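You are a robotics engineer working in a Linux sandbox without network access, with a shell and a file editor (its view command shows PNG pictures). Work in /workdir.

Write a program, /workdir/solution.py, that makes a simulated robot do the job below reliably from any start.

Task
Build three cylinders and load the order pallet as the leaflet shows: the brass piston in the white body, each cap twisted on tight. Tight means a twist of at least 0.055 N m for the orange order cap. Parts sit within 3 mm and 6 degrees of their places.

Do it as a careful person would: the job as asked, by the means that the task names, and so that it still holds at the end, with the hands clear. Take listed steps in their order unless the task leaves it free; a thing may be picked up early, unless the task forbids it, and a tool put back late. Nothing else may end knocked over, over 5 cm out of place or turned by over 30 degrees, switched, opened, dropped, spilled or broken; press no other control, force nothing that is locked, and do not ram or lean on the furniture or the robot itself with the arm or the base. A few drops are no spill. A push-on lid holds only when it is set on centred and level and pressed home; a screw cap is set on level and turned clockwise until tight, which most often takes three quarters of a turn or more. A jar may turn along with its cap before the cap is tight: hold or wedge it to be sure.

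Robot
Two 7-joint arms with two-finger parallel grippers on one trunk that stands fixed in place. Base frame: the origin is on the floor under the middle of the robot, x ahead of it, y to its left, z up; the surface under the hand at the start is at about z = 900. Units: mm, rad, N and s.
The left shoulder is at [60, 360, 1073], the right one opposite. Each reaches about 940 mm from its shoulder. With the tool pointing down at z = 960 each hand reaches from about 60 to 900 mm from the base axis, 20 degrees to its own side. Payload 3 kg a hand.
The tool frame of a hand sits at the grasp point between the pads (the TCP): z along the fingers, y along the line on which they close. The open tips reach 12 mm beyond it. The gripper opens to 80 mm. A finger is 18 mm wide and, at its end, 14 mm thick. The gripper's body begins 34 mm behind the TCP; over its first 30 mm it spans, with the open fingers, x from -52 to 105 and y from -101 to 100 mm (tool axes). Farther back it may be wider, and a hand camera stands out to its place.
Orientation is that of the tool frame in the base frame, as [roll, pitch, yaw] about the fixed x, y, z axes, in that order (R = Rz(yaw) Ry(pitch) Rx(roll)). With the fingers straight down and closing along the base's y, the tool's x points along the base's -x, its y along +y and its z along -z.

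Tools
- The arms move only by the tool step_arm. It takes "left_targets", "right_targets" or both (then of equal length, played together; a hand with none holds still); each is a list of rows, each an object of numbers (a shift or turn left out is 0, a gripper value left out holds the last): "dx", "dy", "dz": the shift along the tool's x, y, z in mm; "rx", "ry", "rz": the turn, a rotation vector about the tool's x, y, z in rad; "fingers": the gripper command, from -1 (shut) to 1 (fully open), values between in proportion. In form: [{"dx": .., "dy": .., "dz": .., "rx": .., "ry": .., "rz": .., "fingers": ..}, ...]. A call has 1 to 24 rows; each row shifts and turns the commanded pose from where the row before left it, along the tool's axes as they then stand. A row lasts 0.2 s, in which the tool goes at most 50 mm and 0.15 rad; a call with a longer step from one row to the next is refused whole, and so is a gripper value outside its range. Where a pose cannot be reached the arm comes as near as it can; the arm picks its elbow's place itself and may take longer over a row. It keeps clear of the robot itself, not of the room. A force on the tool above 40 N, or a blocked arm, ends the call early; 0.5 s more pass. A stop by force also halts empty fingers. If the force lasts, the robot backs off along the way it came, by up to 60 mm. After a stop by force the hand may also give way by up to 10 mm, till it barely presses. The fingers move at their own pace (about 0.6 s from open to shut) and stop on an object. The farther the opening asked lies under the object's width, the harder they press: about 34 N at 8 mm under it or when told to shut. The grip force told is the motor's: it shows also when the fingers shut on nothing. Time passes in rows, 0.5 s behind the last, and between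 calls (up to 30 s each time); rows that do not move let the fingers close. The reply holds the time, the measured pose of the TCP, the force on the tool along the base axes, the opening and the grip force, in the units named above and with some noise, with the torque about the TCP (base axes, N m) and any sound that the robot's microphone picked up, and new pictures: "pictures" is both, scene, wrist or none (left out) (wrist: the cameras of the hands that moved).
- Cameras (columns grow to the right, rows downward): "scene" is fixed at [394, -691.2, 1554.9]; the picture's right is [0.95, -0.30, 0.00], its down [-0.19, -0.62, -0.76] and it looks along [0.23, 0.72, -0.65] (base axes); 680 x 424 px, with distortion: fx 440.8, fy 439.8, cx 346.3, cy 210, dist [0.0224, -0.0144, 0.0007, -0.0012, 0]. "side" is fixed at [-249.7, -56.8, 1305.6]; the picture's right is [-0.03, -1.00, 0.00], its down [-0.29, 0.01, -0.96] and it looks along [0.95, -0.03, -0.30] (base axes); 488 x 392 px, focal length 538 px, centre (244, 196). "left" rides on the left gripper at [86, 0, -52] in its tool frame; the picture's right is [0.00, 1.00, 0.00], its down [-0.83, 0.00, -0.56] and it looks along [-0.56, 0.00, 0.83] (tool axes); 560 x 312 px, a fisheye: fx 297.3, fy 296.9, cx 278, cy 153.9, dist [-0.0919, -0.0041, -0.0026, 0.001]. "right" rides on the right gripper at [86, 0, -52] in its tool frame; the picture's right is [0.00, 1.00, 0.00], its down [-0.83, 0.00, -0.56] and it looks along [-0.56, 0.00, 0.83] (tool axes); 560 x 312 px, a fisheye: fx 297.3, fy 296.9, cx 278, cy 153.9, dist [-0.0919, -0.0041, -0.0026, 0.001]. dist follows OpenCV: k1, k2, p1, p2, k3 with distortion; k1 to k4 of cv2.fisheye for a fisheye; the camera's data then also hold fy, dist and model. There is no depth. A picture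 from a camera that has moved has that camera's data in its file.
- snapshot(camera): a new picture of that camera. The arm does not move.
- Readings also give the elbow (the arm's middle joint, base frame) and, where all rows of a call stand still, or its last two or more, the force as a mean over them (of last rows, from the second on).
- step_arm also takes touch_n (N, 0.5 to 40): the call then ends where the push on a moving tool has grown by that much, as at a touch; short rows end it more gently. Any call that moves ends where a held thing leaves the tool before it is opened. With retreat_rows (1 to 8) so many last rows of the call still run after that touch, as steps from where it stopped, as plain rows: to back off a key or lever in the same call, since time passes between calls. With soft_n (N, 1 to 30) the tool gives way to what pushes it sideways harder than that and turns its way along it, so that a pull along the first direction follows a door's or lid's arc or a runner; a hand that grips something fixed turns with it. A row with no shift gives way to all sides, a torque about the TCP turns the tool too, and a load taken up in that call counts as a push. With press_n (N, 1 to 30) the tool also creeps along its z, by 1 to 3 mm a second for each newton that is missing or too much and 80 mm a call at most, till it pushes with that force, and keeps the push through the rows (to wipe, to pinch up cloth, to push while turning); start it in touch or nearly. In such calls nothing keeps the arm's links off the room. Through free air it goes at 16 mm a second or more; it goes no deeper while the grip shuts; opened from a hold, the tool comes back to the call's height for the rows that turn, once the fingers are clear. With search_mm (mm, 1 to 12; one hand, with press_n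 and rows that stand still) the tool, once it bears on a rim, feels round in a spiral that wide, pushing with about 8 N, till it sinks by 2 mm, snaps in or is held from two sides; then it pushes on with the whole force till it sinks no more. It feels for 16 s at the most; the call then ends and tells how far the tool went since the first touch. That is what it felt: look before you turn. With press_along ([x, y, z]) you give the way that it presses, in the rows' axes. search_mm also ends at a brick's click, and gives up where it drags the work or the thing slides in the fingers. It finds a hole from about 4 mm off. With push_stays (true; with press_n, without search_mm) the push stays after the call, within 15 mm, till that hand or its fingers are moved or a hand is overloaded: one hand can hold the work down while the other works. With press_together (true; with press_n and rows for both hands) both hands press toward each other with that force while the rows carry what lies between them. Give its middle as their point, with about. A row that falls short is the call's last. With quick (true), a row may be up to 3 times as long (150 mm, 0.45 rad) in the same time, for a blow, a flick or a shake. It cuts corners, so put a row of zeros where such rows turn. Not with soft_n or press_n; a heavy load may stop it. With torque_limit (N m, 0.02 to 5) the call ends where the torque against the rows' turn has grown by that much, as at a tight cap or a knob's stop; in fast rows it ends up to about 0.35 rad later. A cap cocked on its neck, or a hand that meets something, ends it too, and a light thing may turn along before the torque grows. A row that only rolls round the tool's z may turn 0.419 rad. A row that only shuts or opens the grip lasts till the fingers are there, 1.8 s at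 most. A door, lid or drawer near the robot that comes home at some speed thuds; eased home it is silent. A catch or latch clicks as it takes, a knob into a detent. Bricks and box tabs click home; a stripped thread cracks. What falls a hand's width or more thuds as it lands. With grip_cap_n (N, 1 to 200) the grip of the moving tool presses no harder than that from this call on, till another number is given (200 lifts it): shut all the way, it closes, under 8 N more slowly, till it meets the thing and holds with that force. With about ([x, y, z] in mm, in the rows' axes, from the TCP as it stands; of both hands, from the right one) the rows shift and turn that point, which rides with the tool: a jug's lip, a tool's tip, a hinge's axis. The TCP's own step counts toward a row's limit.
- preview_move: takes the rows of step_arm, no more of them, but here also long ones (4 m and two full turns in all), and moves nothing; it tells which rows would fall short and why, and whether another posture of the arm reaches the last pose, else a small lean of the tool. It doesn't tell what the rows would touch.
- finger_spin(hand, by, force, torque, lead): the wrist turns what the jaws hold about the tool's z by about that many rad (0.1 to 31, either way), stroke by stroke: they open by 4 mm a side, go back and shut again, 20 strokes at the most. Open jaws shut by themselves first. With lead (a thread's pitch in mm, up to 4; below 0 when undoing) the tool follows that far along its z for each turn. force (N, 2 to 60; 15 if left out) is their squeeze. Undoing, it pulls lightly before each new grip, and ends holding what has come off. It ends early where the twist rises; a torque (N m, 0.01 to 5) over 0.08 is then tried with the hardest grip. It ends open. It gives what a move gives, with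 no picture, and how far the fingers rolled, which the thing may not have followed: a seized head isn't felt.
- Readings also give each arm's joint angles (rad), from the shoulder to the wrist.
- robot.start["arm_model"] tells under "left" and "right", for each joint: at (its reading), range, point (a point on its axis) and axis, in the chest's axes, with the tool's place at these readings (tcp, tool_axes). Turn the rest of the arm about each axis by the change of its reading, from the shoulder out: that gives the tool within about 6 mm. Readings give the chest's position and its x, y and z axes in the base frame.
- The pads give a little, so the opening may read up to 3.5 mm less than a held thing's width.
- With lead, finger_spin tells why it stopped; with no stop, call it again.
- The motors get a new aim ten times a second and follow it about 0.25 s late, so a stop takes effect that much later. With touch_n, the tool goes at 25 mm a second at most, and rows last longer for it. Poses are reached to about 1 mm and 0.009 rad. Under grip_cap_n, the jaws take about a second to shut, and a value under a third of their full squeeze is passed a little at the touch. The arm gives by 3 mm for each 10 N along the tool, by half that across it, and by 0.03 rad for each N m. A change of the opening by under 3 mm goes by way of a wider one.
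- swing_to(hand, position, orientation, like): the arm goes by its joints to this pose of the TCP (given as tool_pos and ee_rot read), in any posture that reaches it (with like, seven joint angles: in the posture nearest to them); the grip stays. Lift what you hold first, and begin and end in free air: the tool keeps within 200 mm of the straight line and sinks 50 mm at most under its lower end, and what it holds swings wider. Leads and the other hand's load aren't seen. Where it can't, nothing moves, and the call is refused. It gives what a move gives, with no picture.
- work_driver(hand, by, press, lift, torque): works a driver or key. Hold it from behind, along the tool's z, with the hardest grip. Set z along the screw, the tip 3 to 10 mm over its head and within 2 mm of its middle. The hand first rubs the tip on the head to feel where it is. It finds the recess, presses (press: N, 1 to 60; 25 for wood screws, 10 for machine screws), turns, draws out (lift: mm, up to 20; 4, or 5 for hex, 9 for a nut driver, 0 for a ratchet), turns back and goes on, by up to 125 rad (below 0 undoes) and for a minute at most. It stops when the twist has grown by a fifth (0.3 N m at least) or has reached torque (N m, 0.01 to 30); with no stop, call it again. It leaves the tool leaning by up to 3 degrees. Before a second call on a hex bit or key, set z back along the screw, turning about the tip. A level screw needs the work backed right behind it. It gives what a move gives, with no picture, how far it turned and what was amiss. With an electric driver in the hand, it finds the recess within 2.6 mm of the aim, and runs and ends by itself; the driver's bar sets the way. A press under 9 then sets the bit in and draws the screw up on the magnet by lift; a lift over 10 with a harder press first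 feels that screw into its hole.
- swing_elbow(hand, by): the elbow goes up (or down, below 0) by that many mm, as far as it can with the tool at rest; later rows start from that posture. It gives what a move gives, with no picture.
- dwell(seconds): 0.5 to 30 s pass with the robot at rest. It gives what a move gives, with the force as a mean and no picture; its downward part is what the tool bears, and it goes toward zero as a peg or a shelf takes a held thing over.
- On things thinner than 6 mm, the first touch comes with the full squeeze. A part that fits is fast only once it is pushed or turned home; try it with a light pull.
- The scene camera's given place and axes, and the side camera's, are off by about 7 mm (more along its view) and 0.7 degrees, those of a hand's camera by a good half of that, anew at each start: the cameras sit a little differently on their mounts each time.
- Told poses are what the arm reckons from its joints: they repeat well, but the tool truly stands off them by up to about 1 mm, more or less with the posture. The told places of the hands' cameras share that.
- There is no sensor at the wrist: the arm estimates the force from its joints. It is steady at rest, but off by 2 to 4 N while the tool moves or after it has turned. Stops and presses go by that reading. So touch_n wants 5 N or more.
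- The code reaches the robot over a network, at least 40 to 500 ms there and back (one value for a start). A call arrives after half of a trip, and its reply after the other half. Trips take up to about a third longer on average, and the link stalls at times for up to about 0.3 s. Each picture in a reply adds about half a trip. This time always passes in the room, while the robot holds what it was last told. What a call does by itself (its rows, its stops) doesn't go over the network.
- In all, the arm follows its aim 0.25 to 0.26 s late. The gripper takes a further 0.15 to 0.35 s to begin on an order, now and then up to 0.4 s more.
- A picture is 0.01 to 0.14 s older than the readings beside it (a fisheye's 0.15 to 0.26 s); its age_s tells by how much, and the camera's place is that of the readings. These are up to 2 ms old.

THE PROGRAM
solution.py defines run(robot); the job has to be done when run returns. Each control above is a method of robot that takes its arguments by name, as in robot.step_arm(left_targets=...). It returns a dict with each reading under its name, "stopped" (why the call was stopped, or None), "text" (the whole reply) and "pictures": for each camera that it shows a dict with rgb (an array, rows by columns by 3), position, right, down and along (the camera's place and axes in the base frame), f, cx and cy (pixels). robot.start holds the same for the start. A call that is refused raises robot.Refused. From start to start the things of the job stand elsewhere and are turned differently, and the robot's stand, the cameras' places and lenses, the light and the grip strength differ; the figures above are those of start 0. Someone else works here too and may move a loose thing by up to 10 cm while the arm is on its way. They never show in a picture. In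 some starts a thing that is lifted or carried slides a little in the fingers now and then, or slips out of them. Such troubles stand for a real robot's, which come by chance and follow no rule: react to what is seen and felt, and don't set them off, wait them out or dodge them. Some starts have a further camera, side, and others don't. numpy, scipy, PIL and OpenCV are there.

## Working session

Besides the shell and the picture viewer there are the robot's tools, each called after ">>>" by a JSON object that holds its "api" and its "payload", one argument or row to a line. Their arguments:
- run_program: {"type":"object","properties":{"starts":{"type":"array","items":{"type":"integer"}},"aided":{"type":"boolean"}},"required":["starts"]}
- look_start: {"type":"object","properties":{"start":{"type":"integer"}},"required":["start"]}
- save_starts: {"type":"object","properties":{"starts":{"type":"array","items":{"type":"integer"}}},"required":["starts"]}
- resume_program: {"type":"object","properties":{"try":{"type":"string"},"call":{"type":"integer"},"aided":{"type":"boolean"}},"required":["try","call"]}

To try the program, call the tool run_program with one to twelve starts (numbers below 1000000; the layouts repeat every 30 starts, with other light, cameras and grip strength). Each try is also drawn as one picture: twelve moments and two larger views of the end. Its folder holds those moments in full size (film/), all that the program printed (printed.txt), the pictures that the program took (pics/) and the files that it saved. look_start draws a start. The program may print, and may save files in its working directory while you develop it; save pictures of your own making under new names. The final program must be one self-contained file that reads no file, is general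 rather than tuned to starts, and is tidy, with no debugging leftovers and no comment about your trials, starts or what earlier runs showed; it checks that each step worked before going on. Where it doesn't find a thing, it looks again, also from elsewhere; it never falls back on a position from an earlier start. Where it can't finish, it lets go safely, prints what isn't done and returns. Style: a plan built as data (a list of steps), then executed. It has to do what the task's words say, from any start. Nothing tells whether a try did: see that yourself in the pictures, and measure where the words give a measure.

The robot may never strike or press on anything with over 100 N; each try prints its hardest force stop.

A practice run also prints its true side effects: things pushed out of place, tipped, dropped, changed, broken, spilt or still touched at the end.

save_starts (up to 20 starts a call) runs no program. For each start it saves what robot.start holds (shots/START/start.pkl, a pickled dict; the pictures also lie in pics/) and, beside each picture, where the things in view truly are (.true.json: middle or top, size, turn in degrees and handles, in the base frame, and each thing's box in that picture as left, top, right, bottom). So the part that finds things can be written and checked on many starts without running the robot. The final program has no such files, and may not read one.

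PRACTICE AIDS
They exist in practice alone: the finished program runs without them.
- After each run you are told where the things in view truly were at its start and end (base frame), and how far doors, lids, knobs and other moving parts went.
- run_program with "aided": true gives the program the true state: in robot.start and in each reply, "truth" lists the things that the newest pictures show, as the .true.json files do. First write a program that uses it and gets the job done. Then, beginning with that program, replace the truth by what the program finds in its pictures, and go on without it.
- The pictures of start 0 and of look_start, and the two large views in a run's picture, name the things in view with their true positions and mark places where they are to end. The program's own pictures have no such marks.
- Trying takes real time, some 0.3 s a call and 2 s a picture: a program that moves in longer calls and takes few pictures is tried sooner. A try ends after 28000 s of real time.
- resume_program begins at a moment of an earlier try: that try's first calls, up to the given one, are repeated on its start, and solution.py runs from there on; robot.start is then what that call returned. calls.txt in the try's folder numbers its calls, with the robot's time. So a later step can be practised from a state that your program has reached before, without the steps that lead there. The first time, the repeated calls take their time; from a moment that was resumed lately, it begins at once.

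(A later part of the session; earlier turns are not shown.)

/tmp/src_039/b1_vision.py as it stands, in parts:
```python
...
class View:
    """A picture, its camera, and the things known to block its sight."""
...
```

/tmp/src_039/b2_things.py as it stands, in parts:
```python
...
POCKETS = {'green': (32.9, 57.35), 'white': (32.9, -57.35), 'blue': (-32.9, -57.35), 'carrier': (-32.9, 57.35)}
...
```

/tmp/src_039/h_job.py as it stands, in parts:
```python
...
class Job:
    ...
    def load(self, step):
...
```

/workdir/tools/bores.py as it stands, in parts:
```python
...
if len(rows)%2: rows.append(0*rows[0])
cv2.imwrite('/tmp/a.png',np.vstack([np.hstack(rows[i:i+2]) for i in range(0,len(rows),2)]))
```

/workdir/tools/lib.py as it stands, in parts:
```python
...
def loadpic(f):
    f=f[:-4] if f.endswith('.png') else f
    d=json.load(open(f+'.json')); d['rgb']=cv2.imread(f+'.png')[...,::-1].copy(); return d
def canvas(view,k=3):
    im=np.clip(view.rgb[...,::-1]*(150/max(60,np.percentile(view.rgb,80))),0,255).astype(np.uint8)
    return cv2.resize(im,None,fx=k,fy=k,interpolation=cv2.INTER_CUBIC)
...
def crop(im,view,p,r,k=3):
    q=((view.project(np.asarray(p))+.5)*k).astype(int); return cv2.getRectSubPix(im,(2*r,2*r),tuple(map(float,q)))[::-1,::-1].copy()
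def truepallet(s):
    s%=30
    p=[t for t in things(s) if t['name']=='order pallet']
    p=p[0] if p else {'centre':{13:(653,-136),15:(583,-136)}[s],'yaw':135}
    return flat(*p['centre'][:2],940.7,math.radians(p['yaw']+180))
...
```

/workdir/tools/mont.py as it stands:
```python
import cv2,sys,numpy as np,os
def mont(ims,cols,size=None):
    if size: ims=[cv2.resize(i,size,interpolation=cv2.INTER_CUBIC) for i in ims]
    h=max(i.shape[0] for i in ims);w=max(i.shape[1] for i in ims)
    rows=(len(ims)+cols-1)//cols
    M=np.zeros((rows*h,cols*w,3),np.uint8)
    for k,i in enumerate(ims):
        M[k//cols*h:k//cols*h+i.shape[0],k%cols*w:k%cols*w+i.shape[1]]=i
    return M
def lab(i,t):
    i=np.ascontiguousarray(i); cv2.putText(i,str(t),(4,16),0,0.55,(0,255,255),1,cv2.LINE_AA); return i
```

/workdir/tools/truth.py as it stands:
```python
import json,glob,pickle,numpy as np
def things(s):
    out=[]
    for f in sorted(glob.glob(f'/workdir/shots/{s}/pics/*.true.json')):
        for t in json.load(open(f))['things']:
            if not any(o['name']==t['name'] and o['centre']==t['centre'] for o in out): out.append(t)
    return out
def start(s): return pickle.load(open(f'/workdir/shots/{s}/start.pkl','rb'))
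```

>>> {"api": "run_program", "payload": {
  "starts": [236,237,238,239,240,241,242,243,244,245,246,247]
}}

```text
start 236: the program ran to its end; ended at 928 s after 391 calls; force stops 0; side effects: none; picture: runs/039_start236/film.png
truly, at the start (base frame, mm): green order body middle [763.0, 158.0, 916.0], turned -135.0 degrees; red order piston middle [477.0, -50.0, 910.0], turned 132.0 degrees; black order spring middle [706.0, -296.0, 907.0], turned -174.0 degrees; white order body middle [950.0, 202.0, 911.0], turned 150.0 degrees; brass order piston middle [636.0, 128.0, 910.0], turned -149.0 degrees; black order spring middle [566.0, -144.0, 911.0], turned 80.0 degrees; blue order body middle [869.0, 271.0, 912.0], turned 141.0 degrees; red order piston middle [617.0, -236.0, 910.0], turned 7.0 degrees; black order spring middle [724.0, -67.0, 907.0], turned -107.0 degrees; data carrier middle [808.0, 203.0, 913.0], turned -135.0 degrees; orange order cap middle [632.0, -83.0, 909.0], turned -63.0 degrees; orange order cap middle [518.0, -79.0, 908.0], turned 45.0 degrees; orange order cap middle [471.0, -126.0, 908.0], turned 45.0 degrees; order parts tray middle [550.0, -112.0, 904.0], turned -135.0 degrees; order pallet middle [689.0, 41.0, 920.0], turned 135.0 degrees; order leaflet middle [877.0, -99.0, 1033.0], turned -135.0 degrees
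truly, at the end (base frame, mm): green order body middle [752.0, 60.0, 947.0], turned -157.0 degrees; red order piston middle [752.0, 60.0, 948.0], turned 70.0 degrees; black order spring middle [752.0, 61.0, 949.0], turned 61.0 degrees; white order body middle [673.0, -22.0, 946.0], turned -82.0 degrees; brass order piston middle [673.0, -22.0, 948.0], turned 144.0 degrees; black order spring middle [627.0, 24.0, 949.0], turned 18.0 degrees; blue order body middle [626.0, 24.0, 947.0], turned -147.0 degrees; red order piston middle [627.0, 25.0, 948.0], turned -160.0 degrees; black order spring middle [674.0, -23.0, 949.0], turned -175.0 degrees; data carrier middle [706.0, 106.0, 944.0], turned -135.0 degrees; orange order cap middle [752.0, 60.0, 960.0], turned -133.0 degrees; orange order cap middle [626.0, 24.0, 960.0], turned -56.0 degrees; orange order cap middle [673.0, -22.0, 957.0], turned -58.0 degrees
setback, load the brass piston (white pocket): the brass piston has slipped out
done

start 237: the program ran to its end; ended at 650 s after 306 calls; force stops 0; side effects: none; picture: runs/039_start237/film.png
truly, at the start (base frame, mm): green order body middle [522.0, 600.0, 916.0], turned 68.0 degrees; red order piston middle [475.0, 149.0, 914.0], turned 21.0 degrees; black order spring middle [564.0, 386.0, 907.0], turned 25.0 degrees; white order body middle [412.0, 728.0, 911.0], turned 89.0 degrees; brass order piston middle [361.0, 143.0, 910.0], turned 154.0 degrees; black order spring middle [623.0, 176.0, 907.0], turned 17.0 degrees; blue order body middle [586.0, 696.0, 912.0], turned 179.0 degrees; red order piston middle [458.0, 270.0, 914.0], turned -59.0 degrees; black order spring middle [626.0, 134.0, 907.0], turned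 -37.0 degrees; data carrier middle [448.0, 598.0, 913.0], turned 175.0 degrees; orange order cap middle [374.0, 205.0, 906.0], turned 14.0 degrees; orange order cap middle [450.0, 206.0, 908.0], turned 57.0 degrees; orange order cap middle [422.0, 144.0, 908.0], turned 90.0 degrees; order pallet middle [458.0, 416.0, 920.0], turned -180.0 degrees; order parts tray middle [468.0, 210.0, 904.0], turned -90.0 degrees; order body tray middle [468.0, 584.0, 904.0], turned -90.0 degrees
truly, at the end (base frame, mm): green order body middle [489.0, 470.0, 947.0], turned 3.0 degrees; red order piston middle [424.0, 355.0, 948.0], turned -46.0 degrees; black order spring middle [488.0, 471.0, 949.0], turned -40.0 degrees; white order body middle [490.0, 356.0, 946.0], turned 26.0 degrees; brass order piston middle [489.0, 356.0, 948.0], turned 79.0 degrees; black order spring middle [490.0, 356.0, 949.0], turned 31.0 degrees; blue order body middle [424.0, 355.0, 947.0], turned 128.0 degrees; red order piston middle [489.0, 470.0, 948.0], turned -72.0 degrees; black order spring middle [423.0, 354.0, 949.0], turned -45.0 degrees; data carrier middle [423.0, 471.0, 944.0], turned 130.0 degrees; orange order cap middle [490.0, 356.0, 957.0], turned -86.0 degrees; orange order cap middle [424.0, 355.0, 960.0], turned -61.0 degrees; orange order cap middle [489.0, 470.0, 960.0], turned -11.0 degrees; order pallet middle [457.0, 413.0, 920.0], turned -180.0 degrees; hex key set middle [575.0, 470.0, 914.0], turned -90.0 degrees; order body tray middle [468.0, 584.0, 904.0], turned -90.0 degrees
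done

start 238: the program ran to its end; ended at 787 s after 343 calls; force stops 0; side effects: none; picture: runs/039_start238/film.png
truly, at the start (base frame, mm): green order body middle [692.0, 16.0, 916.0], turned -135.0 degrees; red order piston middle [516.0, -259.0, 914.0], turned 122.0 degrees; black order spring middle [600.0, -263.0, 907.0], turned 72.0 degrees; white order body middle [799.0, 132.0, 911.0], turned -167.0 degrees; brass order piston middle [506.0, -79.0, 910.0], turned 4.0 degrees; black order spring middle [378.0, -225.0, 907.0], turned -149.0 degrees; blue order body middle [892.0, 84.0, 912.0], turned 81.0 degrees; red order piston middle [499.0, -299.0, 914.0], turned -35.0 degrees; black order spring middle [501.0, -385.0, 907.0], turned 59.0 degrees; data carrier middle [780.0, 5.0, 913.0], turned 134.0 degrees; orange order cap middle [494.0, -174.0, 908.0], turned 45.0 degrees; orange order cap middle [447.0, -221.0, 908.0], turned 45.0 degrees; orange order cap middle [567.0, -447.0, 904.0], turned 173.0 degrees; order parts tray middle [479.0, -253.0, 904.0], turned -135.0 degrees; order pallet middle [618.0, -101.0, 920.0], turned 135.0 degrees; order leaflet middle [807.0, -241.0, 1033.0], turned -135.0 degrees
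truly, at the end (base frame, mm): green order body middle [683.0, -83.0, 947.0], turned -155.0 degrees; red order piston middle [556.0, -119.0, 948.0], turned 67.0 degrees; black order spring middle [601.0, -166.0, 949.0], turned 1.0 degrees; white order body middle [602.0, -166.0, 946.0], turned 125.0 degrees; brass order piston middle [601.0, -166.0, 948.0], turned -72.0 degrees; black order spring middle [683.0, -81.0, 949.0], turned 144.0 degrees; blue order body middle [555.0, -119.0, 947.0], turned 131.0 degrees; red order piston middle [683.0, -82.0, 948.0], turned -103.0 degrees; black order spring middle [554.0, -119.0, 949.0], turned -10.0 degrees; data carrier middle [636.0, -37.0, 944.0], turned -105.0 degrees; orange order cap middle [683.0, -83.0, 960.0], turned -86.0 degrees; orange order cap middle [602.0, -166.0, 957.0], turned -59.0 degrees; orange order cap middle [555.0, -119.0, 960.0], turned 112.0 degrees; order parts tray middle [479.0, -253.0, 904.0], turned -135.0 degrees
done

start 239: the program ran to its end; ended at 814 s after 368 calls; force stops 1, the hardest at 40 N; side effects: none; picture: runs/039_start239/film.png
truly, at the start (base frame, mm): green order body middle [674.0, 39.0, 916.0], turned -41.0 degrees; red order piston middle [507.0, -162.0, 914.0], turned 158.0 degrees; black order spring middle [501.0, -15.0, 907.0], turned -4.0 degrees; white order body middle [773.0, 142.0, 911.0], turned 126.0 degrees; brass order piston middle [565.0, -404.0, 910.0], turned 95.0 degrees; black order spring middle [579.0, -211.0, 907.0], turned -45.0 degrees; blue order body middle [723.0, 81.0, 916.0], turned -136.0 degrees; red order piston middle [499.0, -364.0, 910.0], turned 128.0 degrees; black order spring middle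 [367.0, -234.0, 911.0], turned -95.0 degrees; data carrier middle [837.0, 97.0, 909.0], turned -104.0 degrees; orange order cap middle [458.0, -139.0, 908.0], turned 45.0 degrees; orange order cap middle [412.0, -185.0, 908.0], turned 45.0 degrees; orange order cap middle [333.0, -193.0, 906.0], turned -55.0 degrees; order pallet middle [583.0, -65.0, 920.0], turned 135.0 degrees; order parts tray middle [444.0, -218.0, 904.0], turned -135.0 degrees; order leaflet middle [770.0, -215.0, 1033.0], turned -135.0 degrees
truly, at the end (base frame, mm): green order body middle [651.0, -45.0, 947.0], turned -154.0 degrees; red order piston middle [522.0, -77.0, 948.0], turned 154.0 degrees; black order spring middle [523.0, -77.0, 949.0], turned 112.0 degrees; white order body middle [569.0, -125.0, 946.0], turned 53.0 degrees; brass order piston middle [569.0, -124.0, 948.0], turned -74.0 degrees; blue order body middle [522.0, -78.0, 947.0], turned 130.0 degrees; red order piston middle [651.0, -45.0, 948.0], turned 31.0 degrees; data carrier middle [605.0, 2.0, 944.0], turned 61.0 degrees; orange order cap middle [651.0, -45.0, 960.0], turned -89.0 degrees; orange order cap middle [522.0, -78.0, 960.0], turned -55.0 degrees; orange order cap middle [569.0, -125.0, 957.0], turned -162.0 degrees; order parts tray middle [444.0, -218.0, 904.0], turned -135.0 degrees
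setback, tighten the cap (white pocket): stopped in row 3 (right hand): the force on the tool passed its limit at 40 N (the readings are from after the stop); the commanded pose is now the measured one
done

start 240: the program ran to its end; ended at 954 s after 353 calls; force stops 0; side effects: none; picture: runs/039_start240/film.png
truly, at the start (base frame, mm): green order body middle [764.0, 74.0, 916.0], turned 47.0 degrees; red order piston middle [512.0, -4.0, 910.0], turned -92.0 degrees; black order spring middle [433.0, -243.0, 911.0], turned -142.0 degrees; white order body middle [865.0, 160.0, 911.0], turned 42.0 degrees; brass order piston middle [557.0, -361.0, 910.0], turned 174.0 degrees; black order spring middle [472.0, -273.0, 911.0], turned 51.0 degrees; blue order body middle [810.0, 204.0, 912.0], turned -99.0 degrees; red order piston middle [523.0, -280.0, 910.0], turned 92.0 degrees; black order spring middle [549.0, -175.0, 911.0], turned -14.0 degrees; data carrier middle [738.0, 132.0, 913.0], turned -135.0 degrees; orange order cap middle [647.0, -137.0, 904.0], turned -141.0 degrees; orange order cap middle [447.0, -150.0, 908.0], turned 45.0 degrees; orange order cap middle [400.0, -197.0, 908.0], turned 45.0 degrees; order parts tray middle [479.0, -182.0, 904.0], turned -135.0 degrees; order pallet middle [618.0, -30.0, 920.0], turned 135.0 degrees; order leaflet middle [794.0, -192.0, 1033.0], turned -134.0 degrees
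truly, at the end (base frame, mm): green order body middle [684.0, -12.0, 947.0], turned -31.0 degrees; red order piston middle [555.0, -43.0, 948.0], turned -151.0 degrees; black order spring middle [601.0, -92.0, 949.0], turned 60.0 degrees; white order body middle [600.0, -91.0, 946.0], turned 109.0 degrees; brass order piston middle [600.0, -91.0, 948.0], turned -104.0 degrees; black order spring middle [683.0, -11.0, 949.0], turned -27.0 degrees; blue order body middle [554.0, -43.0, 947.0], turned -159.0 degrees; red order piston middle [683.0, -11.0, 948.0], turned 74.0 degrees; black order spring middle [555.0, -43.0, 949.0], turned 138.0 degrees; data carrier middle [638.0, 35.0, 944.0], turned -136.0 degrees; orange order cap middle [684.0, -12.0, 960.0], turned -159.0 degrees; orange order cap middle [554.0, -43.0, 960.0], turned -52.0 degrees; orange order cap middle [600.0, -91.0, 957.0], turned -59.0 degrees; order parts tray middle [479.0, -182.0, 904.0], turned -135.0 degrees
setback, load the red piston (green pocket): the red piston is not where it was seen
setback, load the cap (white pocket): the cap is not where it was seen
done

start 241: the program ran to its end; ended at 2644 s after 782 calls; force stops 0; side effects: none; picture: runs/039_start241/film.png
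truly, at the start (base frame, mm): green order body middle [734.0, 73.0, 916.0], turned 168.0 degrees; red order piston middle [485.0, -266.0, 914.0], turned -153.0 degrees; black order spring middle [448.0, -305.0, 907.0], turned -19.0 degrees; white order body middle [850.0, 116.0, 911.0], turned -12.0 degrees; brass order piston middle [631.0, 32.0, 910.0], turned 46.0 degrees; black order spring middle [591.0, -349.0, 907.0], turned -67.0 degrees; blue order body middle [784.0, 18.0, 916.0], turned 9.0 degrees; red order piston middle [541.0, -128.0, 914.0], turned -118.0 degrees; black order spring middle [399.0, -203.0, 907.0], turned -127.0 degrees; data carrier middle [832.0, 197.0, 909.0], turned 18.0 degrees; orange order cap middle [491.0, -168.0, 908.0], turned 20.0 degrees; orange order cap middle [660.0, -383.0, 904.0], turned -26.0 degrees; orange order cap middle [439.0, -243.0, 908.0], turned -38.0 degrees; order parts tray middle [515.0, -218.0, 904.0], turned -135.0 degrees; order pallet middle [653.0, -65.0, 920.0], turned 135.0 degrees; order leaflet middle [842.0, -206.0, 1033.0], turned -135.0 degrees
truly, at the end (base frame, mm): green order body middle [718.0, -49.0, 947.0], turned -178.0 degrees; red order piston middle [589.0, -84.0, 948.0], turned 138.0 degrees; black order spring middle [716.0, -49.0, 949.0], turned -19.0 degrees; white order body middle [530.0, -190.0, 915.0], turned -163.0 degrees; brass order piston middle [531.0, -190.0, 917.0], turned 48.0 degrees; blue order body middle [589.0, -83.0, 947.0], turned 92.0 degrees; red order piston middle [717.0, -48.0, 948.0], turned -179.0 degrees; black order spring middle [531.0, -189.0, 919.0], turned -138.0 degrees; data carrier middle [672.0, -1.0, 944.0], turned 18.0 degrees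; orange order cap middle [589.0, -83.0, 960.0], turned -83.0 degrees; orange order cap middle [635.0, -128.0, 940.0], turned -95.0 degrees; orange order cap middle [636.0, -129.0, 948.0], turned -97.0 degrees; order parts tray middle [515.0, -218.0, 904.0], turned -135.0 degrees
ghten the cap (white pocket): the cap is not seated in its body
setback, tighten the cap (white pocket): the cap has slid in the fingers
setback, tighten the cap (white pocket): the cap has slid in the fingers
setback, tighten the cap (white pocket): stopped in row 8 (left hand): the held thing left the tool; the commanded pose is now the measured one
setback, tighten the cap (white pocket): the cap has slid in the fingers
setback, tighten the cap (white pocket): the cap has slid in the fingers
setback, tighten the cap (white pocket): the cap is not in its place
setback, tighten the cap (white pocket): there is no cap on the body
setback, tighten the cap (white pocket): there is no cap on the body
setback, tighten the cap (white pocket): there is no cap on the body
setback, tighten the cap (white pocket): there is no cap on the body
setback, tighten the cap (white pocket): there is no cap on the body
setback, tighten the cap (white pocket): there is no cap on the body
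setback, tighten the cap (white pocket): there is no cap on the body
setback, tighten the cap (white pocket): there is no cap on the body
setback, tighten the cap (white pocket): there is no cap on the body
setback, load the cap (green pocket): the cap is not where it was seen
setback, load the cap (green pocket): the cap is not where it was seen
setback, tighten the cap (green pocket): there is no cap on the body
setback, tighten the cap (green pocket): the cap is not where it was seen
setback, tighten the cap (green pocket): the cap is not where it was seen
setback, tighten the cap (green pocket): the cap is not where it was seen
setback, tighten the cap (green pocket): the cap is not where it was seen
setback, tighten the cap (green pocket): the cap is not where it was seen
setback, tighten the cap (green pocket): the cap is not where it was seen
setback, tighten the cap (green pocket): the cap is not where it was seen
setback, tighten the cap (green pocket): the cap is not where it was seen
setback, tighten the cap (green pocket): the cap is not where it was seen
setback, tighten the cap (green pocket): the cap is not where it was seen
setback, tighten the cap (green pocket): the cap is not where it was seen
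setback, tighten the cap (green pocket): the cap is not where it was seen
setback, tighten the cap (green pocket): the cap is not where it was seen
not done: tighten the cap (white pocket); tighten the cap (green pocket); inspect the cap (white pocket); inspect the cap (green pocket)

start 242: the program ran to its end; ended at 756 s after 359 calls; force stops 0; side effects: none; picture: runs/039_start242/film.png
truly, at the start (base frame, mm): green order body middle [476.0, 767.0, 912.0], turned 123.0 degrees; red order piston middle [477.0, 232.0, 910.0], turned 152.0 degrees; black order spring middle [263.0, 383.0, 907.0], turned 97.0 degrees; white order body middle [326.0, 760.0, 911.0], turned -103.0 degrees; brass order piston middle [435.0, 187.0, 914.0], turned -102.0 degrees; black order spring middle [473.0, 301.0, 907.0], turned 166.0 degrees; blue order body middle [401.0, 640.0, 916.0], turned 164.0 degrees; red order piston middle [265.0, 466.0, 910.0], turned 158.0 degrees; black order spring middle [262.0, 317.0, 907.0], turned 153.0 degrees; data carrier middle [328.0, 665.0, 913.0], turned -90.0 degrees; orange order cap middle [322.0, 326.0, 908.0], turned 90.0 degrees; orange order cap middle [347.0, 263.0, 908.0], turned 4.0 degrees; orange order cap middle [537.0, 215.0, 904.0], turned 125.0 degrees; order pallet middle [358.0, 466.0, 920.0], turned -180.0 degrees; hex key set middle [475.0, 520.0, 914.0], turned -90.0 degrees; order leaflet middle [591.0, 500.0, 1033.0], turned -90.0 degrees
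truly, at the end (base frame, mm): green order body middle [392.0, 523.0, 947.0], turned -47.0 degrees; red order piston middle [326.0, 408.0, 948.0], turned 63.0 degrees; black order spring middle [325.0, 407.0, 949.0], turned 52.0 degrees; white order body middle [392.0, 408.0, 946.0], turned -169.0 degrees; brass order piston middle [392.0, 408.0, 948.0], turned -173.0 degrees; black order spring middle [392.0, 408.0, 949.0], turned 99.0 degrees; blue order body middle [327.0, 408.0, 947.0], turned 90.0 degrees; red order piston middle [393.0, 523.0, 948.0], turned -52.0 degrees; black order spring middle [392.0, 522.0, 949.0], turned -42.0 degrees; data carrier middle [326.0, 523.0, 944.0], turned -90.0 degrees; orange order cap middle [392.0, 523.0, 960.0], turned -61.0 degrees; orange order cap middle [327.0, 408.0, 960.0], turned -85.0 degrees; orange order cap middle [392.0, 408.0, 957.0], turned 87.0 degrees; order pallet middle [360.0, 466.0, 920.0], turned -180.0 degrees; order leaflet middle [591.0, 500.0, 1033.0], turned -90.0 degrees; hex key set middle [475.0, 520.0, 914.0], turned -90.0 degrees
setback, load the brass piston (white pocket): stopped in row 8 (left hand): the held thing left the tool; the commanded pose is now the measured one
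done

start 243: the program ran to its end; ended at 677 s after 292 calls; force stops 0; side effects: none; picture: runs/039_start243/film.png
truly, at the start (base frame, mm): green order body middle [378.0, 501.0, 916.0], turned -90.0 degrees; red order piston middle [530.0, 85.0, 910.0], turned 173.0 degrees; black order spring middle [519.0, 233.0, 907.0], turned 158.0 degrees; white order body middle [479.0, 659.0, 911.0], turned 168.0 degrees; brass order piston middle [317.0, 391.0, 910.0], turned 69.0 degrees; black order spring middle [437.0, 215.0, 911.0], turned 97.0 degrees; blue order body middle [458.0, 501.0, 916.0], turned -10.0 degrees; red order piston middle [315.0, 131.0, 910.0], turned -81.0 degrees; black order spring middle [314.0, 84.0, 907.0], turned 132.0 degrees; data carrier middle [400.0, 683.0, 909.0], turned -25.0 degrees; orange order cap middle [464.0, 102.0, 908.0], turned 125.0 degrees; orange order cap middle [369.0, 212.0, 908.0], turned 14.0 degrees; orange order cap middle [372.0, 94.0, 908.0], turned 90.0 degrees; order body tray middle [418.0, 534.0, 904.0], turned -90.0 degrees; order pallet middle [408.0, 366.0, 920.0], turned -180.0 degrees; hex key set middle [525.0, 420.0, 914.0], turned -90.0 degrees
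truly, at the end (base frame, mm): green order body middle [443.0, 424.0, 947.0], turned -111.0 degrees; red order piston middle [378.0, 309.0, 948.0], turned 107.0 degrees; black order spring middle [377.0, 308.0, 949.0], turned 90.0 degrees; white order body middle [443.0, 309.0, 946.0], turned 103.0 degrees; brass order piston middle [442.0, 308.0, 948.0], turned 6.0 degrees; black order spring middle [443.0, 307.0, 949.0], turned 78.0 degrees; blue order body middle [378.0, 309.0, 947.0], turned -125.0 degrees; red order piston middle [444.0, 425.0, 948.0], turned -140.0 degrees; data carrier middle [377.0, 424.0, 944.0], turned -25.0 degrees; orange order cap middle [443.0, 309.0, 957.0], turned 23.0 degrees; orange order cap middle [378.0, 309.0, 960.0], turned 73.0 degrees; orange order cap middle [443.0, 424.0, 960.0], turned -12.0 degrees; order pallet middle [411.0, 366.0, 920.0], turned 180.0 degrees; hex key set middle [525.0, 420.0, 914.0], turned -90.0 degrees; order leaflet middle [646.0, 423.0, 1033.0], turned -89.0 degrees; order body tray middle [418.0, 534.0, 904.0], turned -90.0 degrees
done

start 244: the program ran to its end; ended at 780 s after 331 calls; force stops 0; side effects: none; picture: runs/039_start244/film.png
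truly, at the start (base frame, mm): green order body middle [692.0, 87.0, 916.0], turned -135.0 degrees; red order piston middle [492.0, -185.0, 914.0], turned 157.0 degrees; white order body middle [814.0, 212.0, 911.0], turned -102.0 degrees; brass order piston middle [393.0, -144.0, 910.0], turned -32.0 degrees; black order spring middle [505.0, -16.0, 907.0], turned -121.0 degrees; blue order body middle [749.0, 30.0, 916.0], turned -55.0 degrees; red order piston middle [498.0, -231.0, 914.0], turned 125.0 degrees; black order spring middle [553.0, 56.0, 907.0], turned -172.0 degrees; data carrier middle [738.0, 132.0, 913.0], turned -135.0 degrees; orange order cap middle [565.0, -321.0, 904.0], turned 56.0 degrees; orange order cap middle [447.0, -150.0, 908.0], turned 45.0 degrees; orange order cap middle [400.0, -197.0, 908.0], turned 45.0 degrees; order parts tray middle [479.0, -183.0, 904.0], turned -135.0 degrees; order pallet middle [618.0, -30.0, 920.0], turned 135.0 degrees; order leaflet middle [807.0, -170.0, 1033.0], turned -135.0 degrees; hex key set middle [739.0, -74.0, 914.0], turned -135.0 degrees
truly, at the end (base frame, mm): green order body middle [683.0, -12.0, 947.0], turned -155.0 degrees; red order piston middle [554.0, -47.0, 948.0], turned 85.0 degrees; white order body middle [602.0, -95.0, 946.0], turned -169.0 degrees; brass order piston middle [602.0, -95.0, 948.0], turned -100.0 degrees; black order spring middle [601.0, -96.0, 949.0], turned 6.0 degrees; blue order body middle [555.0, -47.0, 947.0], turned -164.0 degrees; red order piston middle [683.0, -12.0, 948.0], turned 64.0 degrees; black order spring middle [555.0, -47.0, 949.0], turned 109.0 degrees; data carrier middle [636.0, 35.0, 944.0], turned -135.0 degrees; orange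 order cap middle [602.0, -95.0, 957.0], turned 103.0 degrees; orange order cap middle [555.0, -47.0, 960.0], turned -70.0 degrees; orange order cap middle [683.0, -12.0, 960.0], turned -56.0 degrees; order parts tray middle [479.0, -183.0, 904.0], turned -135.0 degrees
done

start 245: the program ran to its end; ended at 784 s after 357 calls; force stops 0; side effects: none; picture: runs/039_start245/film.png
truly, at the start (base frame, mm): green order body middle [657.0, 51.0, 916.0], turned -135.0 degrees; red order piston middle [569.0, -361.0, 910.0], turned -105.0 degrees; black order spring middle [578.0, 67.0, 907.0], turned 115.0 degrees; white order body middle [719.0, 190.0, 911.0], turned -53.0 degrees; brass order piston middle [307.0, -222.0, 910.0], turned -131.0 degrees; black order spring middle [567.0, -232.0, 907.0], turned 84.0 degrees; blue order body middle [791.0, 146.0, 912.0], turned 168.0 degrees; red order piston middle [437.0, -298.0, 914.0], turned -135.0 degrees; black order spring middle [485.0, -339.0, 907.0], turned 80.0 degrees; data carrier middle [719.0, 23.0, 913.0], turned -76.0 degrees; orange order cap middle [494.0, -171.0, 908.0], turned 152.0 degrees; orange order cap middle [411.0, -185.0, 908.0], turned 45.0 degrees; orange order cap middle [365.0, -232.0, 908.0], turned 45.0 degrees; order parts tray middle [444.0, -218.0, 904.0], turned -135.0 degrees; order pallet middle [583.0, -65.0, 920.0], turned 135.0 degrees; order leaflet middle [774.0, -209.0, 1033.0], turned -134.0 degrees
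truly, at the end (base frame, mm): green order body middle [649.0, -43.0, 947.0], turned -149.0 degrees; red order piston middle [650.0, -43.0, 948.0], turned 121.0 degrees; black order spring middle [520.0, -73.0, 949.0], turned 48.0 degrees; white order body middle [564.0, -121.0, 946.0], turned -123.0 degrees; brass order piston middle [564.0, -121.0, 948.0], turned 158.0 degrees; black order spring middle [565.0, -122.0, 949.0], turned 13.0 degrees; blue order body middle [520.0, -72.0, 947.0], turned 146.0 degrees; red order piston middle [519.0, -72.0, 948.0], turned 156.0 degrees; black order spring middle [650.0, -42.0, 949.0], turned 21.0 degrees; data carrier middle [604.0, 5.0, 944.0], turned -106.0 degrees; orange order cap middle [520.0, -72.0, 960.0], turned -27.0 degrees; orange order cap middle [564.0, -121.0, 957.0], turned -61.0 degrees; orange order cap middle [649.0, -43.0, 960.0], turned -50.0 degrees; order parts tray middle [444.0, -218.0, 904.0], turned -135.0 degrees
setback, load the blue body (blue pocket): the blue body is not where it was seen
done

start 246: the program ran to its end; ended at 787 s after 334 calls; force stops 0; side effects: none; picture: runs/039_start246/film.png
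truly, at the start (base frame, mm): green order body middle [622.0, 16.0, 916.0], turned -135.0 degrees; red order piston middle [513.0, -398.0, 910.0], turned 105.0 degrees; black order spring middle [485.0, -27.0, 907.0], turned -138.0 degrees; white order body middle [832.0, 51.0, 911.0], turned -115.0 degrees; brass order piston middle [530.0, 13.0, 910.0], turned 118.0 degrees; black order spring middle [429.0, -90.0, 907.0], turned -144.0 degrees; blue order body middle [699.0, -26.0, 916.0], turned -141.0 degrees; red order piston middle [411.0, -275.0, 914.0], turned -104.0 degrees; black order spring middle [351.0, -321.0, 911.0], turned -46.0 degrees; data carrier middle [736.0, 133.0, 909.0], turned 111.0 degrees; orange order cap middle [423.0, -174.0, 908.0], turned 45.0 degrees; orange order cap middle [376.0, -221.0, 908.0], turned 45.0 degrees; orange order cap middle [481.0, -251.0, 908.0], turned -137.0 degrees; order leaflet middle [748.0, -234.0, 1033.0], turned -135.0 degrees; order body tray middle [673.0, 11.0, 904.0], turned -135.0 degrees; hex key set middle [668.0, -145.0, 914.0], turned -135.0 degrees
truly, at the end (base frame, mm): green order body middle [611.0, -83.0, 947.0], turned -158.0 degrees; red order piston middle [611.0, -83.0, 948.0], turned 97.0 degrees; white order body middle [530.0, -164.0, 946.0], turned 15.0 degrees; brass order piston middle [530.0, -163.0, 948.0], turned 52.0 degrees; black order spring middle [530.0, -164.0, 949.0], turned -14.0 degrees; blue order body middle [483.0, -118.0, 947.0], turned 154.0 degrees; red order piston middle [484.0, -118.0, 948.0], turned -173.0 degrees; black order spring middle [612.0, -84.0, 949.0], turned -115.0 degrees; data carrier middle [565.0, -36.0, 944.0], turned 111.0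 degrees; orange order cap middle [611.0, -83.0, 960.0], turned -89.0 degrees; orange order cap middle [483.0, -118.0, 960.0], turned -55.0 degrees; orange order cap middle [530.0, -164.0, 957.0], turned 136.0 degrees; order parts tray middle [408.0, -254.0, 904.0], turned -135.0 degrees
done

start 247: the program ran to its end; ended at 750 s after 336 calls; force stops 0; side effects: none; picture: runs/039_start247/film.png
truly, at the start (base frame, mm): green order body middle [728.0, 51.0, 916.0], turned -135.0 degrees; red order piston middle [596.0, -380.0, 910.0], turned 164.0 degrees; black order spring middle [654.0, 71.0, 907.0], turned -71.0 degrees; white order body middle [802.0, 172.0, 911.0], turned -103.0 degrees; brass order piston middle [663.0, -187.0, 910.0], turned -171.0 degrees; black order spring middle [445.0, -138.0, 907.0], turned 45.0 degrees; blue order body middle [706.0, 112.0, 912.0], turned 149.0 degrees; red order piston middle [373.0, -209.0, 910.0], turned 47.0 degrees; black order spring middle [593.0, 1.0, 907.0], turned -122.0 degrees; data carrier middle [936.0, 83.0, 909.0], turned 126.0 degrees; orange order cap middle [561.0, -161.0, 908.0], turned -12.0 degrees; orange order cap middle [482.0, -185.0, 908.0], turned 45.0 degrees; orange order cap middle [523.0, -249.0, 908.0], turned 80.0 degrees; order leaflet middle [847.0, -209.0, 1033.0], turned -136.0 degrees; order parts tray middle [515.0, -218.0, 904.0], turned -135.0 degrees; order pallet middle [653.0, -65.0, 920.0], turned 135.0 degrees
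truly, at the end (base frame, mm): green order body middle [719.0, -48.0, 947.0], turned -157.0 degrees; red order piston middle [718.0, -48.0, 948.0], turned -111.0 degrees; white order body middle [638.0, -128.0, 946.0], turned -141.0 degrees; brass order piston middle [638.0, -128.0, 948.0], turned 104.0 degrees; black order spring middle [718.0, -49.0, 949.0], turned -24.0 degrees; blue order body middle [590.0, -81.0, 947.0], turned 80.0 degrees; red order piston middle [590.0, -81.0, 948.0], turned -20.0 degrees; data carrier middle [673.0, 0.0, 944.0], turned -160.0 degrees; orange order cap middle [719.0, -48.0, 960.0], turned 154.0 degrees; orange order cap middle [638.0, -128.0, 957.0], turned -59.0 degrees; orange order cap middle [590.0, -81.0, 960.0], turned -24.0 degrees; order parts tray middle [515.0, -218.0, 904.0], turned -135.0 degrees
setback, load the data carrier (carrier pocket): the data carrier is not where it was seen
done
```

```bash
cd /workdir; grep -v '^$' runs/039_start241/printed.txt | uniq -c | cut -c1-200; ls runs/039_start241; head -5 runs/039_start241/calls.txt; ls runs/039_start241/pics/*.png | wc -l
```

```text
      1 setback, tighten the cap (white pocket): the cap is not seated in its body
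      2 setback, tighten the cap (white pocket): the cap has slid in the fingers
      1 setback, tighten the cap (white pocket): stopped in row 8 (left hand): the held thing left the tool; the commanded pose is now the measured one
      2 setback, tighten the cap (white pocket): the cap has slid in the fingers
      1 setback, tighten the cap (white pocket): the cap is not in its place
      9 setback, tighten the cap (white pocket): there is no cap on the body
      2 setback, load the cap (green pocket): the cap is not where it was seen
      1 setback, tighten the cap (green pocket): there is no cap on the body
     13 setback, tighten the cap (green pocket): the cap is not where it was seen
      1 not done: tighten the cap (white pocket); tighten the cap (green pocket); inspect the cap (white pocket); inspect the cap (green pocket)
calls.txt
film
film.png
pics
printed.txt
solution.py
1 2.6 s step_arm
2 5.3 s step_arm
3 8.0 s step_arm
4 11.5 s step_arm
5 14.9 s step_arm
423
```

View /workdir/runs/039_start241/film.png

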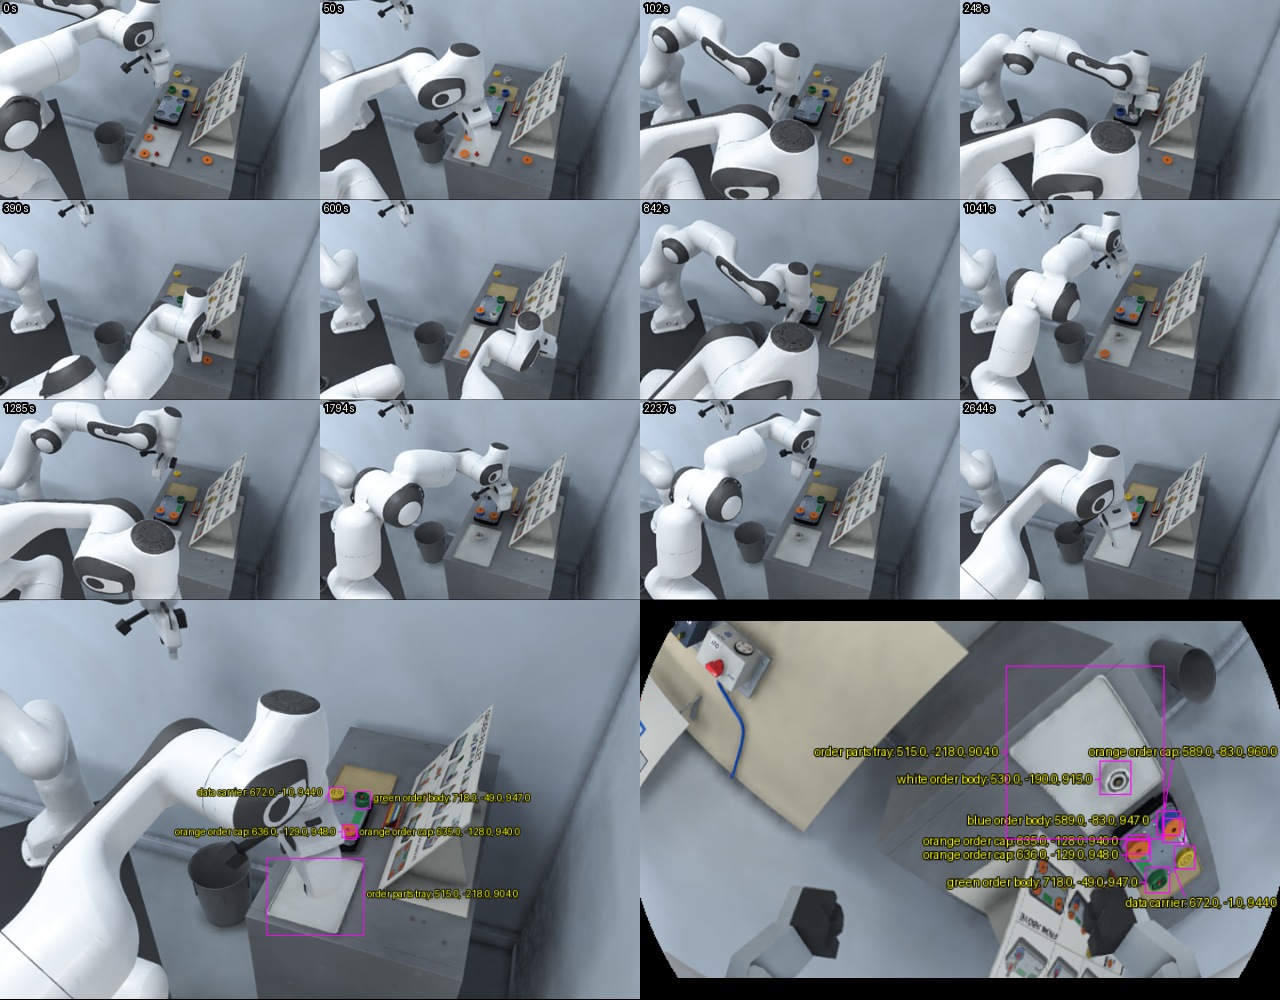

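```bash
cd /workdir && cat tools/lib.py; python3 - <<'E'
import json,glob
fs=sorted(glob.glob('runs/039_start241/pics/*.json'))
print(json.load(open(fs[200])))
for f in fs:
    n=int(f.split('/')[-1][:3])
    if 190<n<420:
        j=json.load(open(f)); print(f.split('/')[-1][:-5],[round(v) for v in j['position']],end=' | ')
E
sed -n 225,300p runs/039_start241/calls.txt | tr '\n' ';'
```

```text
import sys,glob,os,time,pickle,json; sys.path.insert(0,'/workdir/tools')
from truth import things,start
from mont import mont,lab
exec(''.join(open(f).read() for f in sorted(glob.glob('/workdir/src/[a-y]*.py'))))
np.set_printoptions(precision=2,suppress=True,linewidth=170)
def loadpic(f):
    f=f[:-4] if f.endswith('.png') else f
    d=json.load(open(f+'.json')); d['rgb']=cv2.imread(f+'.png')[...,::-1].copy(); return d
def canvas(view,k=3):
    im=np.clip(view.rgb[...,::-1]*(150/max(60,np.percentile(view.rgb,80))),0,255).astype(np.uint8)
    return cv2.resize(im,None,fx=k,fy=k,interpolation=cv2.INTER_CUBIC)
def draw(im,view,shape,pose,k=3,col=(255,0,255),blockers=()):
    for tone,P,T in visible_edges(shape,pose,view,blockers)[0]:
        for q in view.project(pose(P)): cv2.circle(im,tuple(int(round(v)) for v in (q+.5)*k-.5),1,col,-1)
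def crop(im,view,p,r,k=3):
    q=((view.project(np.asarray(p))+.5)*k).astype(int); return cv2.getRectSubPix(im,(2*r,2*r),tuple(map(float,q)))[::-1,::-1].copy()
def truepallet(s):
    s%=30
    p=[t for t in things(s) if t['name']=='order pallet']
    p=p[0] if p else {'centre':{13:(653,-136),15:(583,-136)}[s],'yaw':135}
    return flat(*p['centre'][:2],940.7,math.radians(p['yaw']+180))
def loadrun(pat):
    r=(f"/workdir/runs/{pat}" if os.path.isdir(f"/workdir/runs/{pat}") else sorted(glob.glob(f"/workdir/runs/{pat}*"))[-1]); D=pickle.load(open(r+'/log.pkl','rb')); D['dir']=r; return D
def mkview(e):
    p=dict(e['pic']); p['rgb']=cv2.imdecode(e['png'],1); v=View(p,e.get('balance'))
    v.told=v.told.moved(-e['shift']); v.camera=v.told.nudged(e['mount']); v.tool=Pose(*e['tool']); v.blockers.append(Fingers(v.tool,e['opening'])); v.e=e
    return v
def calls(D,a,b,h=None):
    for i,(n,k,r) in enumerate(D['log'][a-1:b],a):
        hh=h or ('left' if 'left_targets' in k else 'right')
        if hh+'_tool_pos' not in r: print(i,n); continue
        print(i,n[:5],hh[0],len(k.get(hh+'_targets',[])),{x:y for x,y in k.items() if 'targets' not in x and y!='none'},'t%.1f'%r['clock'],r[hh+'_tool_pos'],r[hh+'_contact_force'],r[hh+'_ft_torque'][2],r[hh+'_gripper_width'],r[hh+'_grip_force'],(r['stopped'] or '')[:18])
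NAMES={'blue':'blue body','white':'white body','green':'green body','data':'data carrier','brass':'brass piston','red':'red piston','black':'spring','orange':'cap'}
def tl(x): return (x['things'] if isinstance(x,dict) else x) or []
def mkcell(D):
    c=Cell.__new__(Cell); c.site=Pose(*D['site']); c.table=c.site.p[2]; c.pallet=Thing(PALLET,c.site.raised(PALLET_HEIGHT)); c.easel=Thing(EASEL,c.site@flat(130,35,0)); c.trays=[];c.fixtures=[];c.loose=[];c.loaded=[]; return c
class FakeRobot:
    def __init__(s,n): s.start=start(n%30)
def simcell(s):
    """A Hands with the true layout of start s."""
    c=Hands(FakeRobot(s)); c.workers=c.arms; P=truepallet(s).at_height(941); c.set_pallet(P); c.site=P.at_height(900)
    T=things(s%30); g=lambda n:([t for t in T if t['name']==n]+[None])[0]
    def frame(n,u,v):
        t=g(n); 
        if not t: return c.site@flat(u,v,0)
        h=math.radians(t['yaw']+90); h=P.heading+wrap(2*(h-P.heading))/2
        return flat(*t['centre'][:2],900,h)
    c.easel=Thing(EASEL,frame('order leaflet',236,40)@flat(-96.5,0,0)); c.wall=Thing(WALL,c.site@flat(0,450,0))
    c.trays=[Thing(PARTS_TRAY,frame('order parts tray',10,-206)),Thing(BODY_TRAY,frame('order body tray',10,168))]
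    c.fixtures=c.trays+[Thing(KEY_SET,frame('hex key set',117,54))]
    for t in T:
        if t['size'][0]<45:
            n=NAMES[t['name'].split()[0]]; sh=KINDS[n].shape
            pose=flat(*t['centre'][:2],t['foot_top_z'][0])
            if t['tilt']>45: pose=resting(sh,pose.p,spokes(12)[1])
            c.loose.append(Thing(sh,pose,n))
    if gap(c.arms[1].reach.shoulder,P.p)>800: c.workers=c.arms[:1]
    return c
def statecell(D,st):
    c=Hands.__new__(Hands); T=lambda t:Thing(KINDS[t[0]].shape,Pose(t[1],t[2]),t[0])
    c.site=Pose(*D['site']); c.wall=Thing(WALL,c.site@flat(0,450,0)); c.table=st['table']; c.pallet=Thing(PALLET,Pose(*st['pallet'][1:])); c.easel=Thing(EASEL,Pose(*st['easel'][1:]))
    c.fixtures=[Thing(PARTS_TRAY if a else BODY_TRAY if b else KEY_SET,Pose(p,R)) for a,b,p,R in st['fixtures']]; c.trays=[t for t in c.fixtures if t.shape is not KEY_SET]
    c.doubtful=[]; c.loose=[T(t) for t in st['loose']]; c.stacks={k:[T(t) for t in v] for k,v in st['stacks'].items()}; c.held=st['held'] and T(st['held']); return c
def stateat(D,v,tag=None):
    L=[s for s in D['state'] if s['v']<=v and (tag is None or s['tag']==tag)]; return L[-1]
def fullcell(run,v,tag=None):
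    D=loadrun(run); c=statecell(D,stateat(D,v,tag)); R=FakeRobot(int(run.split('start')[1])); c.arms=[Arm(R,'left'),Arm(R,'right')]
    c.workers=[a for a in c.arms if gap(a.reach.shoulder,c.pallet.pose.p)<800]; c.active=c.arms[0]; c.held=None
    return D,c
{'position': [568.2, 23.1, 1202.4], 'right': [0.7096, 0.7046, 0.001], 'down': [0.6347, -0.6398, 0.4334], 'along': [0.306, -0.3068, -0.9012], 'f': 297.3, 'cx': 278.0, 'cy': 153.9, 'fy': 296.9, 'dist': [-0.0919, -0.0041, -0.0026, 0.001], 'model': 'fisheye', 'age_s': 0.225}
191_right [596, -1, 1012] | 192_right [531, -17, 1041] | 197_right [533, -16, 1074] | 198_right [332, -148, 1046] | 200_right [333, -149, 994] | 208_right [586, -11, 1013] | 209_right [569, -74, 1038] | 214_right [570, -74, 1072] | 215_right [391, -240, 1049] | 216_right [393, -240, 994] | 225_right [598, 2, 1015] | 226_right [660, 17, 1044] | 230_right [661, 17, 1074] | 231_right [434, -103, 1049] | 232_right [436, -104, 993] | 241_right [596, 1, 1010] | 242_right [533, -16, 1040] | 246_right [534, -16, 1074] | 249_right [671, -54, 1064] | 257_right [669, -55, 1037] | 276_right [601, -169, 1073] | 277_right [577, -451, 1006] | 279_right [579, -449, 954] | 287_right [575, 1, 971] | 288_right [549, -71, 997] | 293_right [553, -70, 1033] | 296_right [721, -114, 1062] | 304_right [720, -115, 1035] | 311_right [442, -188, 1042] | 312_right [470, -130, 1080] | 314_right [456, -204, 1080] | 316_left [548, -107, 1080] | 317_left [568, 24, 1202] | 318_left [478, -123, 1074] | 319_left [478, -124, 1019] | 331_left [531, -104, 1043] | 332_left [472, -133, 1079] | 333_left [460, -204, 1080] | 334_left [551, -113, 1079] | 335_left [568, 24, 1203] | 336_left [478, -127, 1070] | 338_left [478, -126, 1015] | 349_left [530, -104, 1041] | 350_left [472, -133, 1079] |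 351_left [455, -203, 1094] | 352_left [550, -113, 1080] | 353_left [566, 23, 1203] | 354_left [476, -128, 1071] | 356_left [476, -128, 1017] | 363_left [566, 22, 1202] | 364_left [574, -66, 1101] | 365_left [550, -140, 1101] | 366_left [649, -40, 1101] | 367_left [550, 6, 1161] | 368_left [459, -155, 1079] | 369_left [448, -210, 1079] | 370_left [538, -116, 1079] | 371_left [465, -134, 1069] | 373_left [465, -134, 1013] | 384_left [531, -105, 1040] | 385_left [473, -133, 1079] | 386_left [457, -209, 1080] | 387_left [550, -113, 1080] | 388_left [568, 24, 1203] | 389_left [477, -128, 1071] | 391_left [477, -128, 1016] | 402_left [531, -105, 1042] | 403_left [472, -133, 1078] | 404_left [460, -205, 1079] | 405_left [551, -110, 1079] | 406_left [567, 24, 1201] | 407_left [475, -129, 1070] | 408_left [475, -129, 1016] | 417_left [600, 1, 1010] | 418_left [582, -64, 1037] | 225 570.9 s step_arm;226 573.0 s dwell;227 574.2 s step_arm;228 576.3 s dwell;229 577.6 s step_arm;230 579.7 s dwell;231 581.4 s step_arm;232 582.9 s step_arm;233 584.5 s step_arm;234 600.1 s step_arm;235 601.9 s step_arm;236 602.9 s step_arm;237 604.5 s step_arm;238 605.8 s step_arm;239 612.2 s step_arm;240 614.5 s step_arm;241 616.8 s step_arm;242 618.6 s step_arm;243 618.7 s snapshot;244 621.0 s step_arm;245 622.9 s step_arm;246 625.1 s step_arm;247 626.7 s step_arm;248 627.9 s step_arm;249 629.5 s step_arm;250 635.5 s step_arm;251 638.2 s step_arm;252 639.9 s step_arm;253 642.7 s step_arm;254 644.5 s step_arm;255 646.1 s step_arm;256 647.8 s step_arm;257 649.3 s step_arm;258 651.1 s step_arm;259 652.5 s step_arm;260 654.2 s step_arm;261 656.0 s step_arm;262 661.6 s step_arm;263 662.8 s step_arm;264 664.5 s step_arm;265 665.7 s step_arm;266 667.3 s step_arm;267 670.6 s step_arm;268 673.8 s step_arm;269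 677.5 s step_arm;270 682.8 s step_arm;271 688.4 s step_arm;272 699.2 s step_arm;273 701.0 s step_arm;274 702.0 s step_arm;275 703.6 s step_arm;276 705.4 s step_arm;277 707.7 s step_arm;278 709.7 s step_arm;279 711.2 s step_arm;280 713.0 s step_arm;281 715.5 s step_arm;282 717.2 s step_arm;283 718.4 s step_arm;284 720.0 s step_arm;285 723.3 s step_arm;286 726.4 s step_arm;287 731.0 s step_arm;288 736.4 s step_arm;289 746.2 s step_arm;290 748.0 s step_arm;291 749.0 s step_arm;292 750.6 s step_arm;293 752.3 s step_arm;294 754.6 s step_arm;295 756.6 s step_arm;296 758.4 s step_arm;297 760.0 s step_arm;298 762.4 s step_arm;299 764.2 s step_arm;300 765.4 s step_arm;
```

```bash
cd /workdir && python3 - <<'E'
import sys; sys.path.insert(0,'/workdir/tools')
from lib import *
R='runs/039_start241/pics/'
P=truepallet(241); w=P([*POCKETS['white'],18]); tray=np.array([530,-190,915.])
L=[('287_right',P([0,0,5])),('288_right',w),('293_right',w),('296_right',w),('304_right',w),('311_right',tray),('312_right',tray),('314_right',tray),('316_left',tray),('317_left',w),('318_left',tray),('319_left',tray),('331_left',tray),('336_left',tray),('349_left',tray),('363_left',w),('364_left',w),('384_left',tray),('402_left',tray),('418_left',w)]
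T=[]
for n,p in L:
    v=View(loadpic(R+n+'.png')); im=crop(canvas(v,3),v,p,150); cv2.putText(im,n,(3,14),0,0.5,(0,255,255),1); T.append(im)
cv2.imwrite('/tmp/a.png',np.vstack([np.hstack(T[i:i+5]) for i in range(0,20,5)]))
E
sed -n 120,200p src/e_arm.py; sed -n '/^KINDS/,/^}/p' src/b2_things.py; grep -n -B3 -A14 '^class Kind' src/b2_things.py
```

```text
    def touch(self, tool, depth):
        """How far above tool the hand meets something.  It feels twice: a moving arm may feel what is not there."""
        for step in (1.6, 1.0):
            height = self.feel_down(tool.raised(-depth), step) - depth
        return height

    def press(self, force, poses=None, **options):
        """Bears down with this force, standing still or going through poses."""
        poses = [self.aim] * 5 if poses is None else poses
        return self.follow(poses, press_n=force, press_along=(-self.aim.R[2]).tolist(), **options)

    def twist(self, angle, force):
        """Bears down and turns clockwise round the finger tips; returns the twist that this took, in N m.

        The torque reading has a large offset, so the twist is told by how far it falls once the hand rests.
        """
        about = self.aim([0, 0, FINGER_TIP])
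        stopped = self.press(force, [self.aim.turned(-a, about) for a in span(0, angle, 0.11)[1:]])
        if stopped:
            raise Setback(stopped)
        turning = self.read('ft_torque')[2]
        self.reply = self.robot.dwell(seconds=1.5)
        return turning - self.read('ft_torque')[2]

    def grip(self, opening):
        self.follow([], opening=opening)
        return self.opening

    def look(self):
        """The picture of the last call, or a new one."""
        pictures = self.reply.get('pictures') or {}
        if self.name not in pictures or self.reply.get('looked'):
            pictures = self.robot.snapshot(camera=self.name)['pictures']
        self.reply = {**self.reply, 'looked': True}
        return self.view(pictures[self.name])
KINDS = {
    'blue body': body('blue', 25, 10.65),
    'white body': body('white', 22, 8.75),
    'green body': body('green', 25, 10.65),
    'data carrier': Kind(Lathe('yellow', [(20, 0, 18)], bevel=0.6), (10,), 40, 2.5, POCKET_DEPTH),
    'brass piston': piston('brass', 7.9, 19.5),
    'red piston': piston('red', 9.8, 22.5),
    'spring': Kind(Lathe('dark', [(7.25, 0, 14)]), (7.5, 10), 14.5, 2.7, 17),
    'cap': Kind(Lathe('orange', [(14.5, 0, 4.2), (19.9, 4.2, 8.3)]), (5.2, 6.1), 39.8, 1.1, 4.2),
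}
52-
53-
54-@dataclass(frozen=True, eq=False)
55:class Kind:
56-    shape: Lathe
57-    holds: tuple  # heights of the finger tips over the foot when it is gripped, the best first
58-    width: float  # width at those heights
59-    entered: float  # how far the foot is under the rim of its place once it is surely in
60-    sink: float  # and how far once it is seated
61-
62-    @property
63-    def lying_hold(self):
64-        """Where along its axis it is gripped once it has fallen over."""
65-        return self.holds[0] + 1 if self.width < self.shape.radius else self.shape.height / 2
66-
67-
68-def body(tone, height, bore):
69-    rings = [(-17.1, height), (12.3, height - 0.55), (-bore, height - 0.55)]
```

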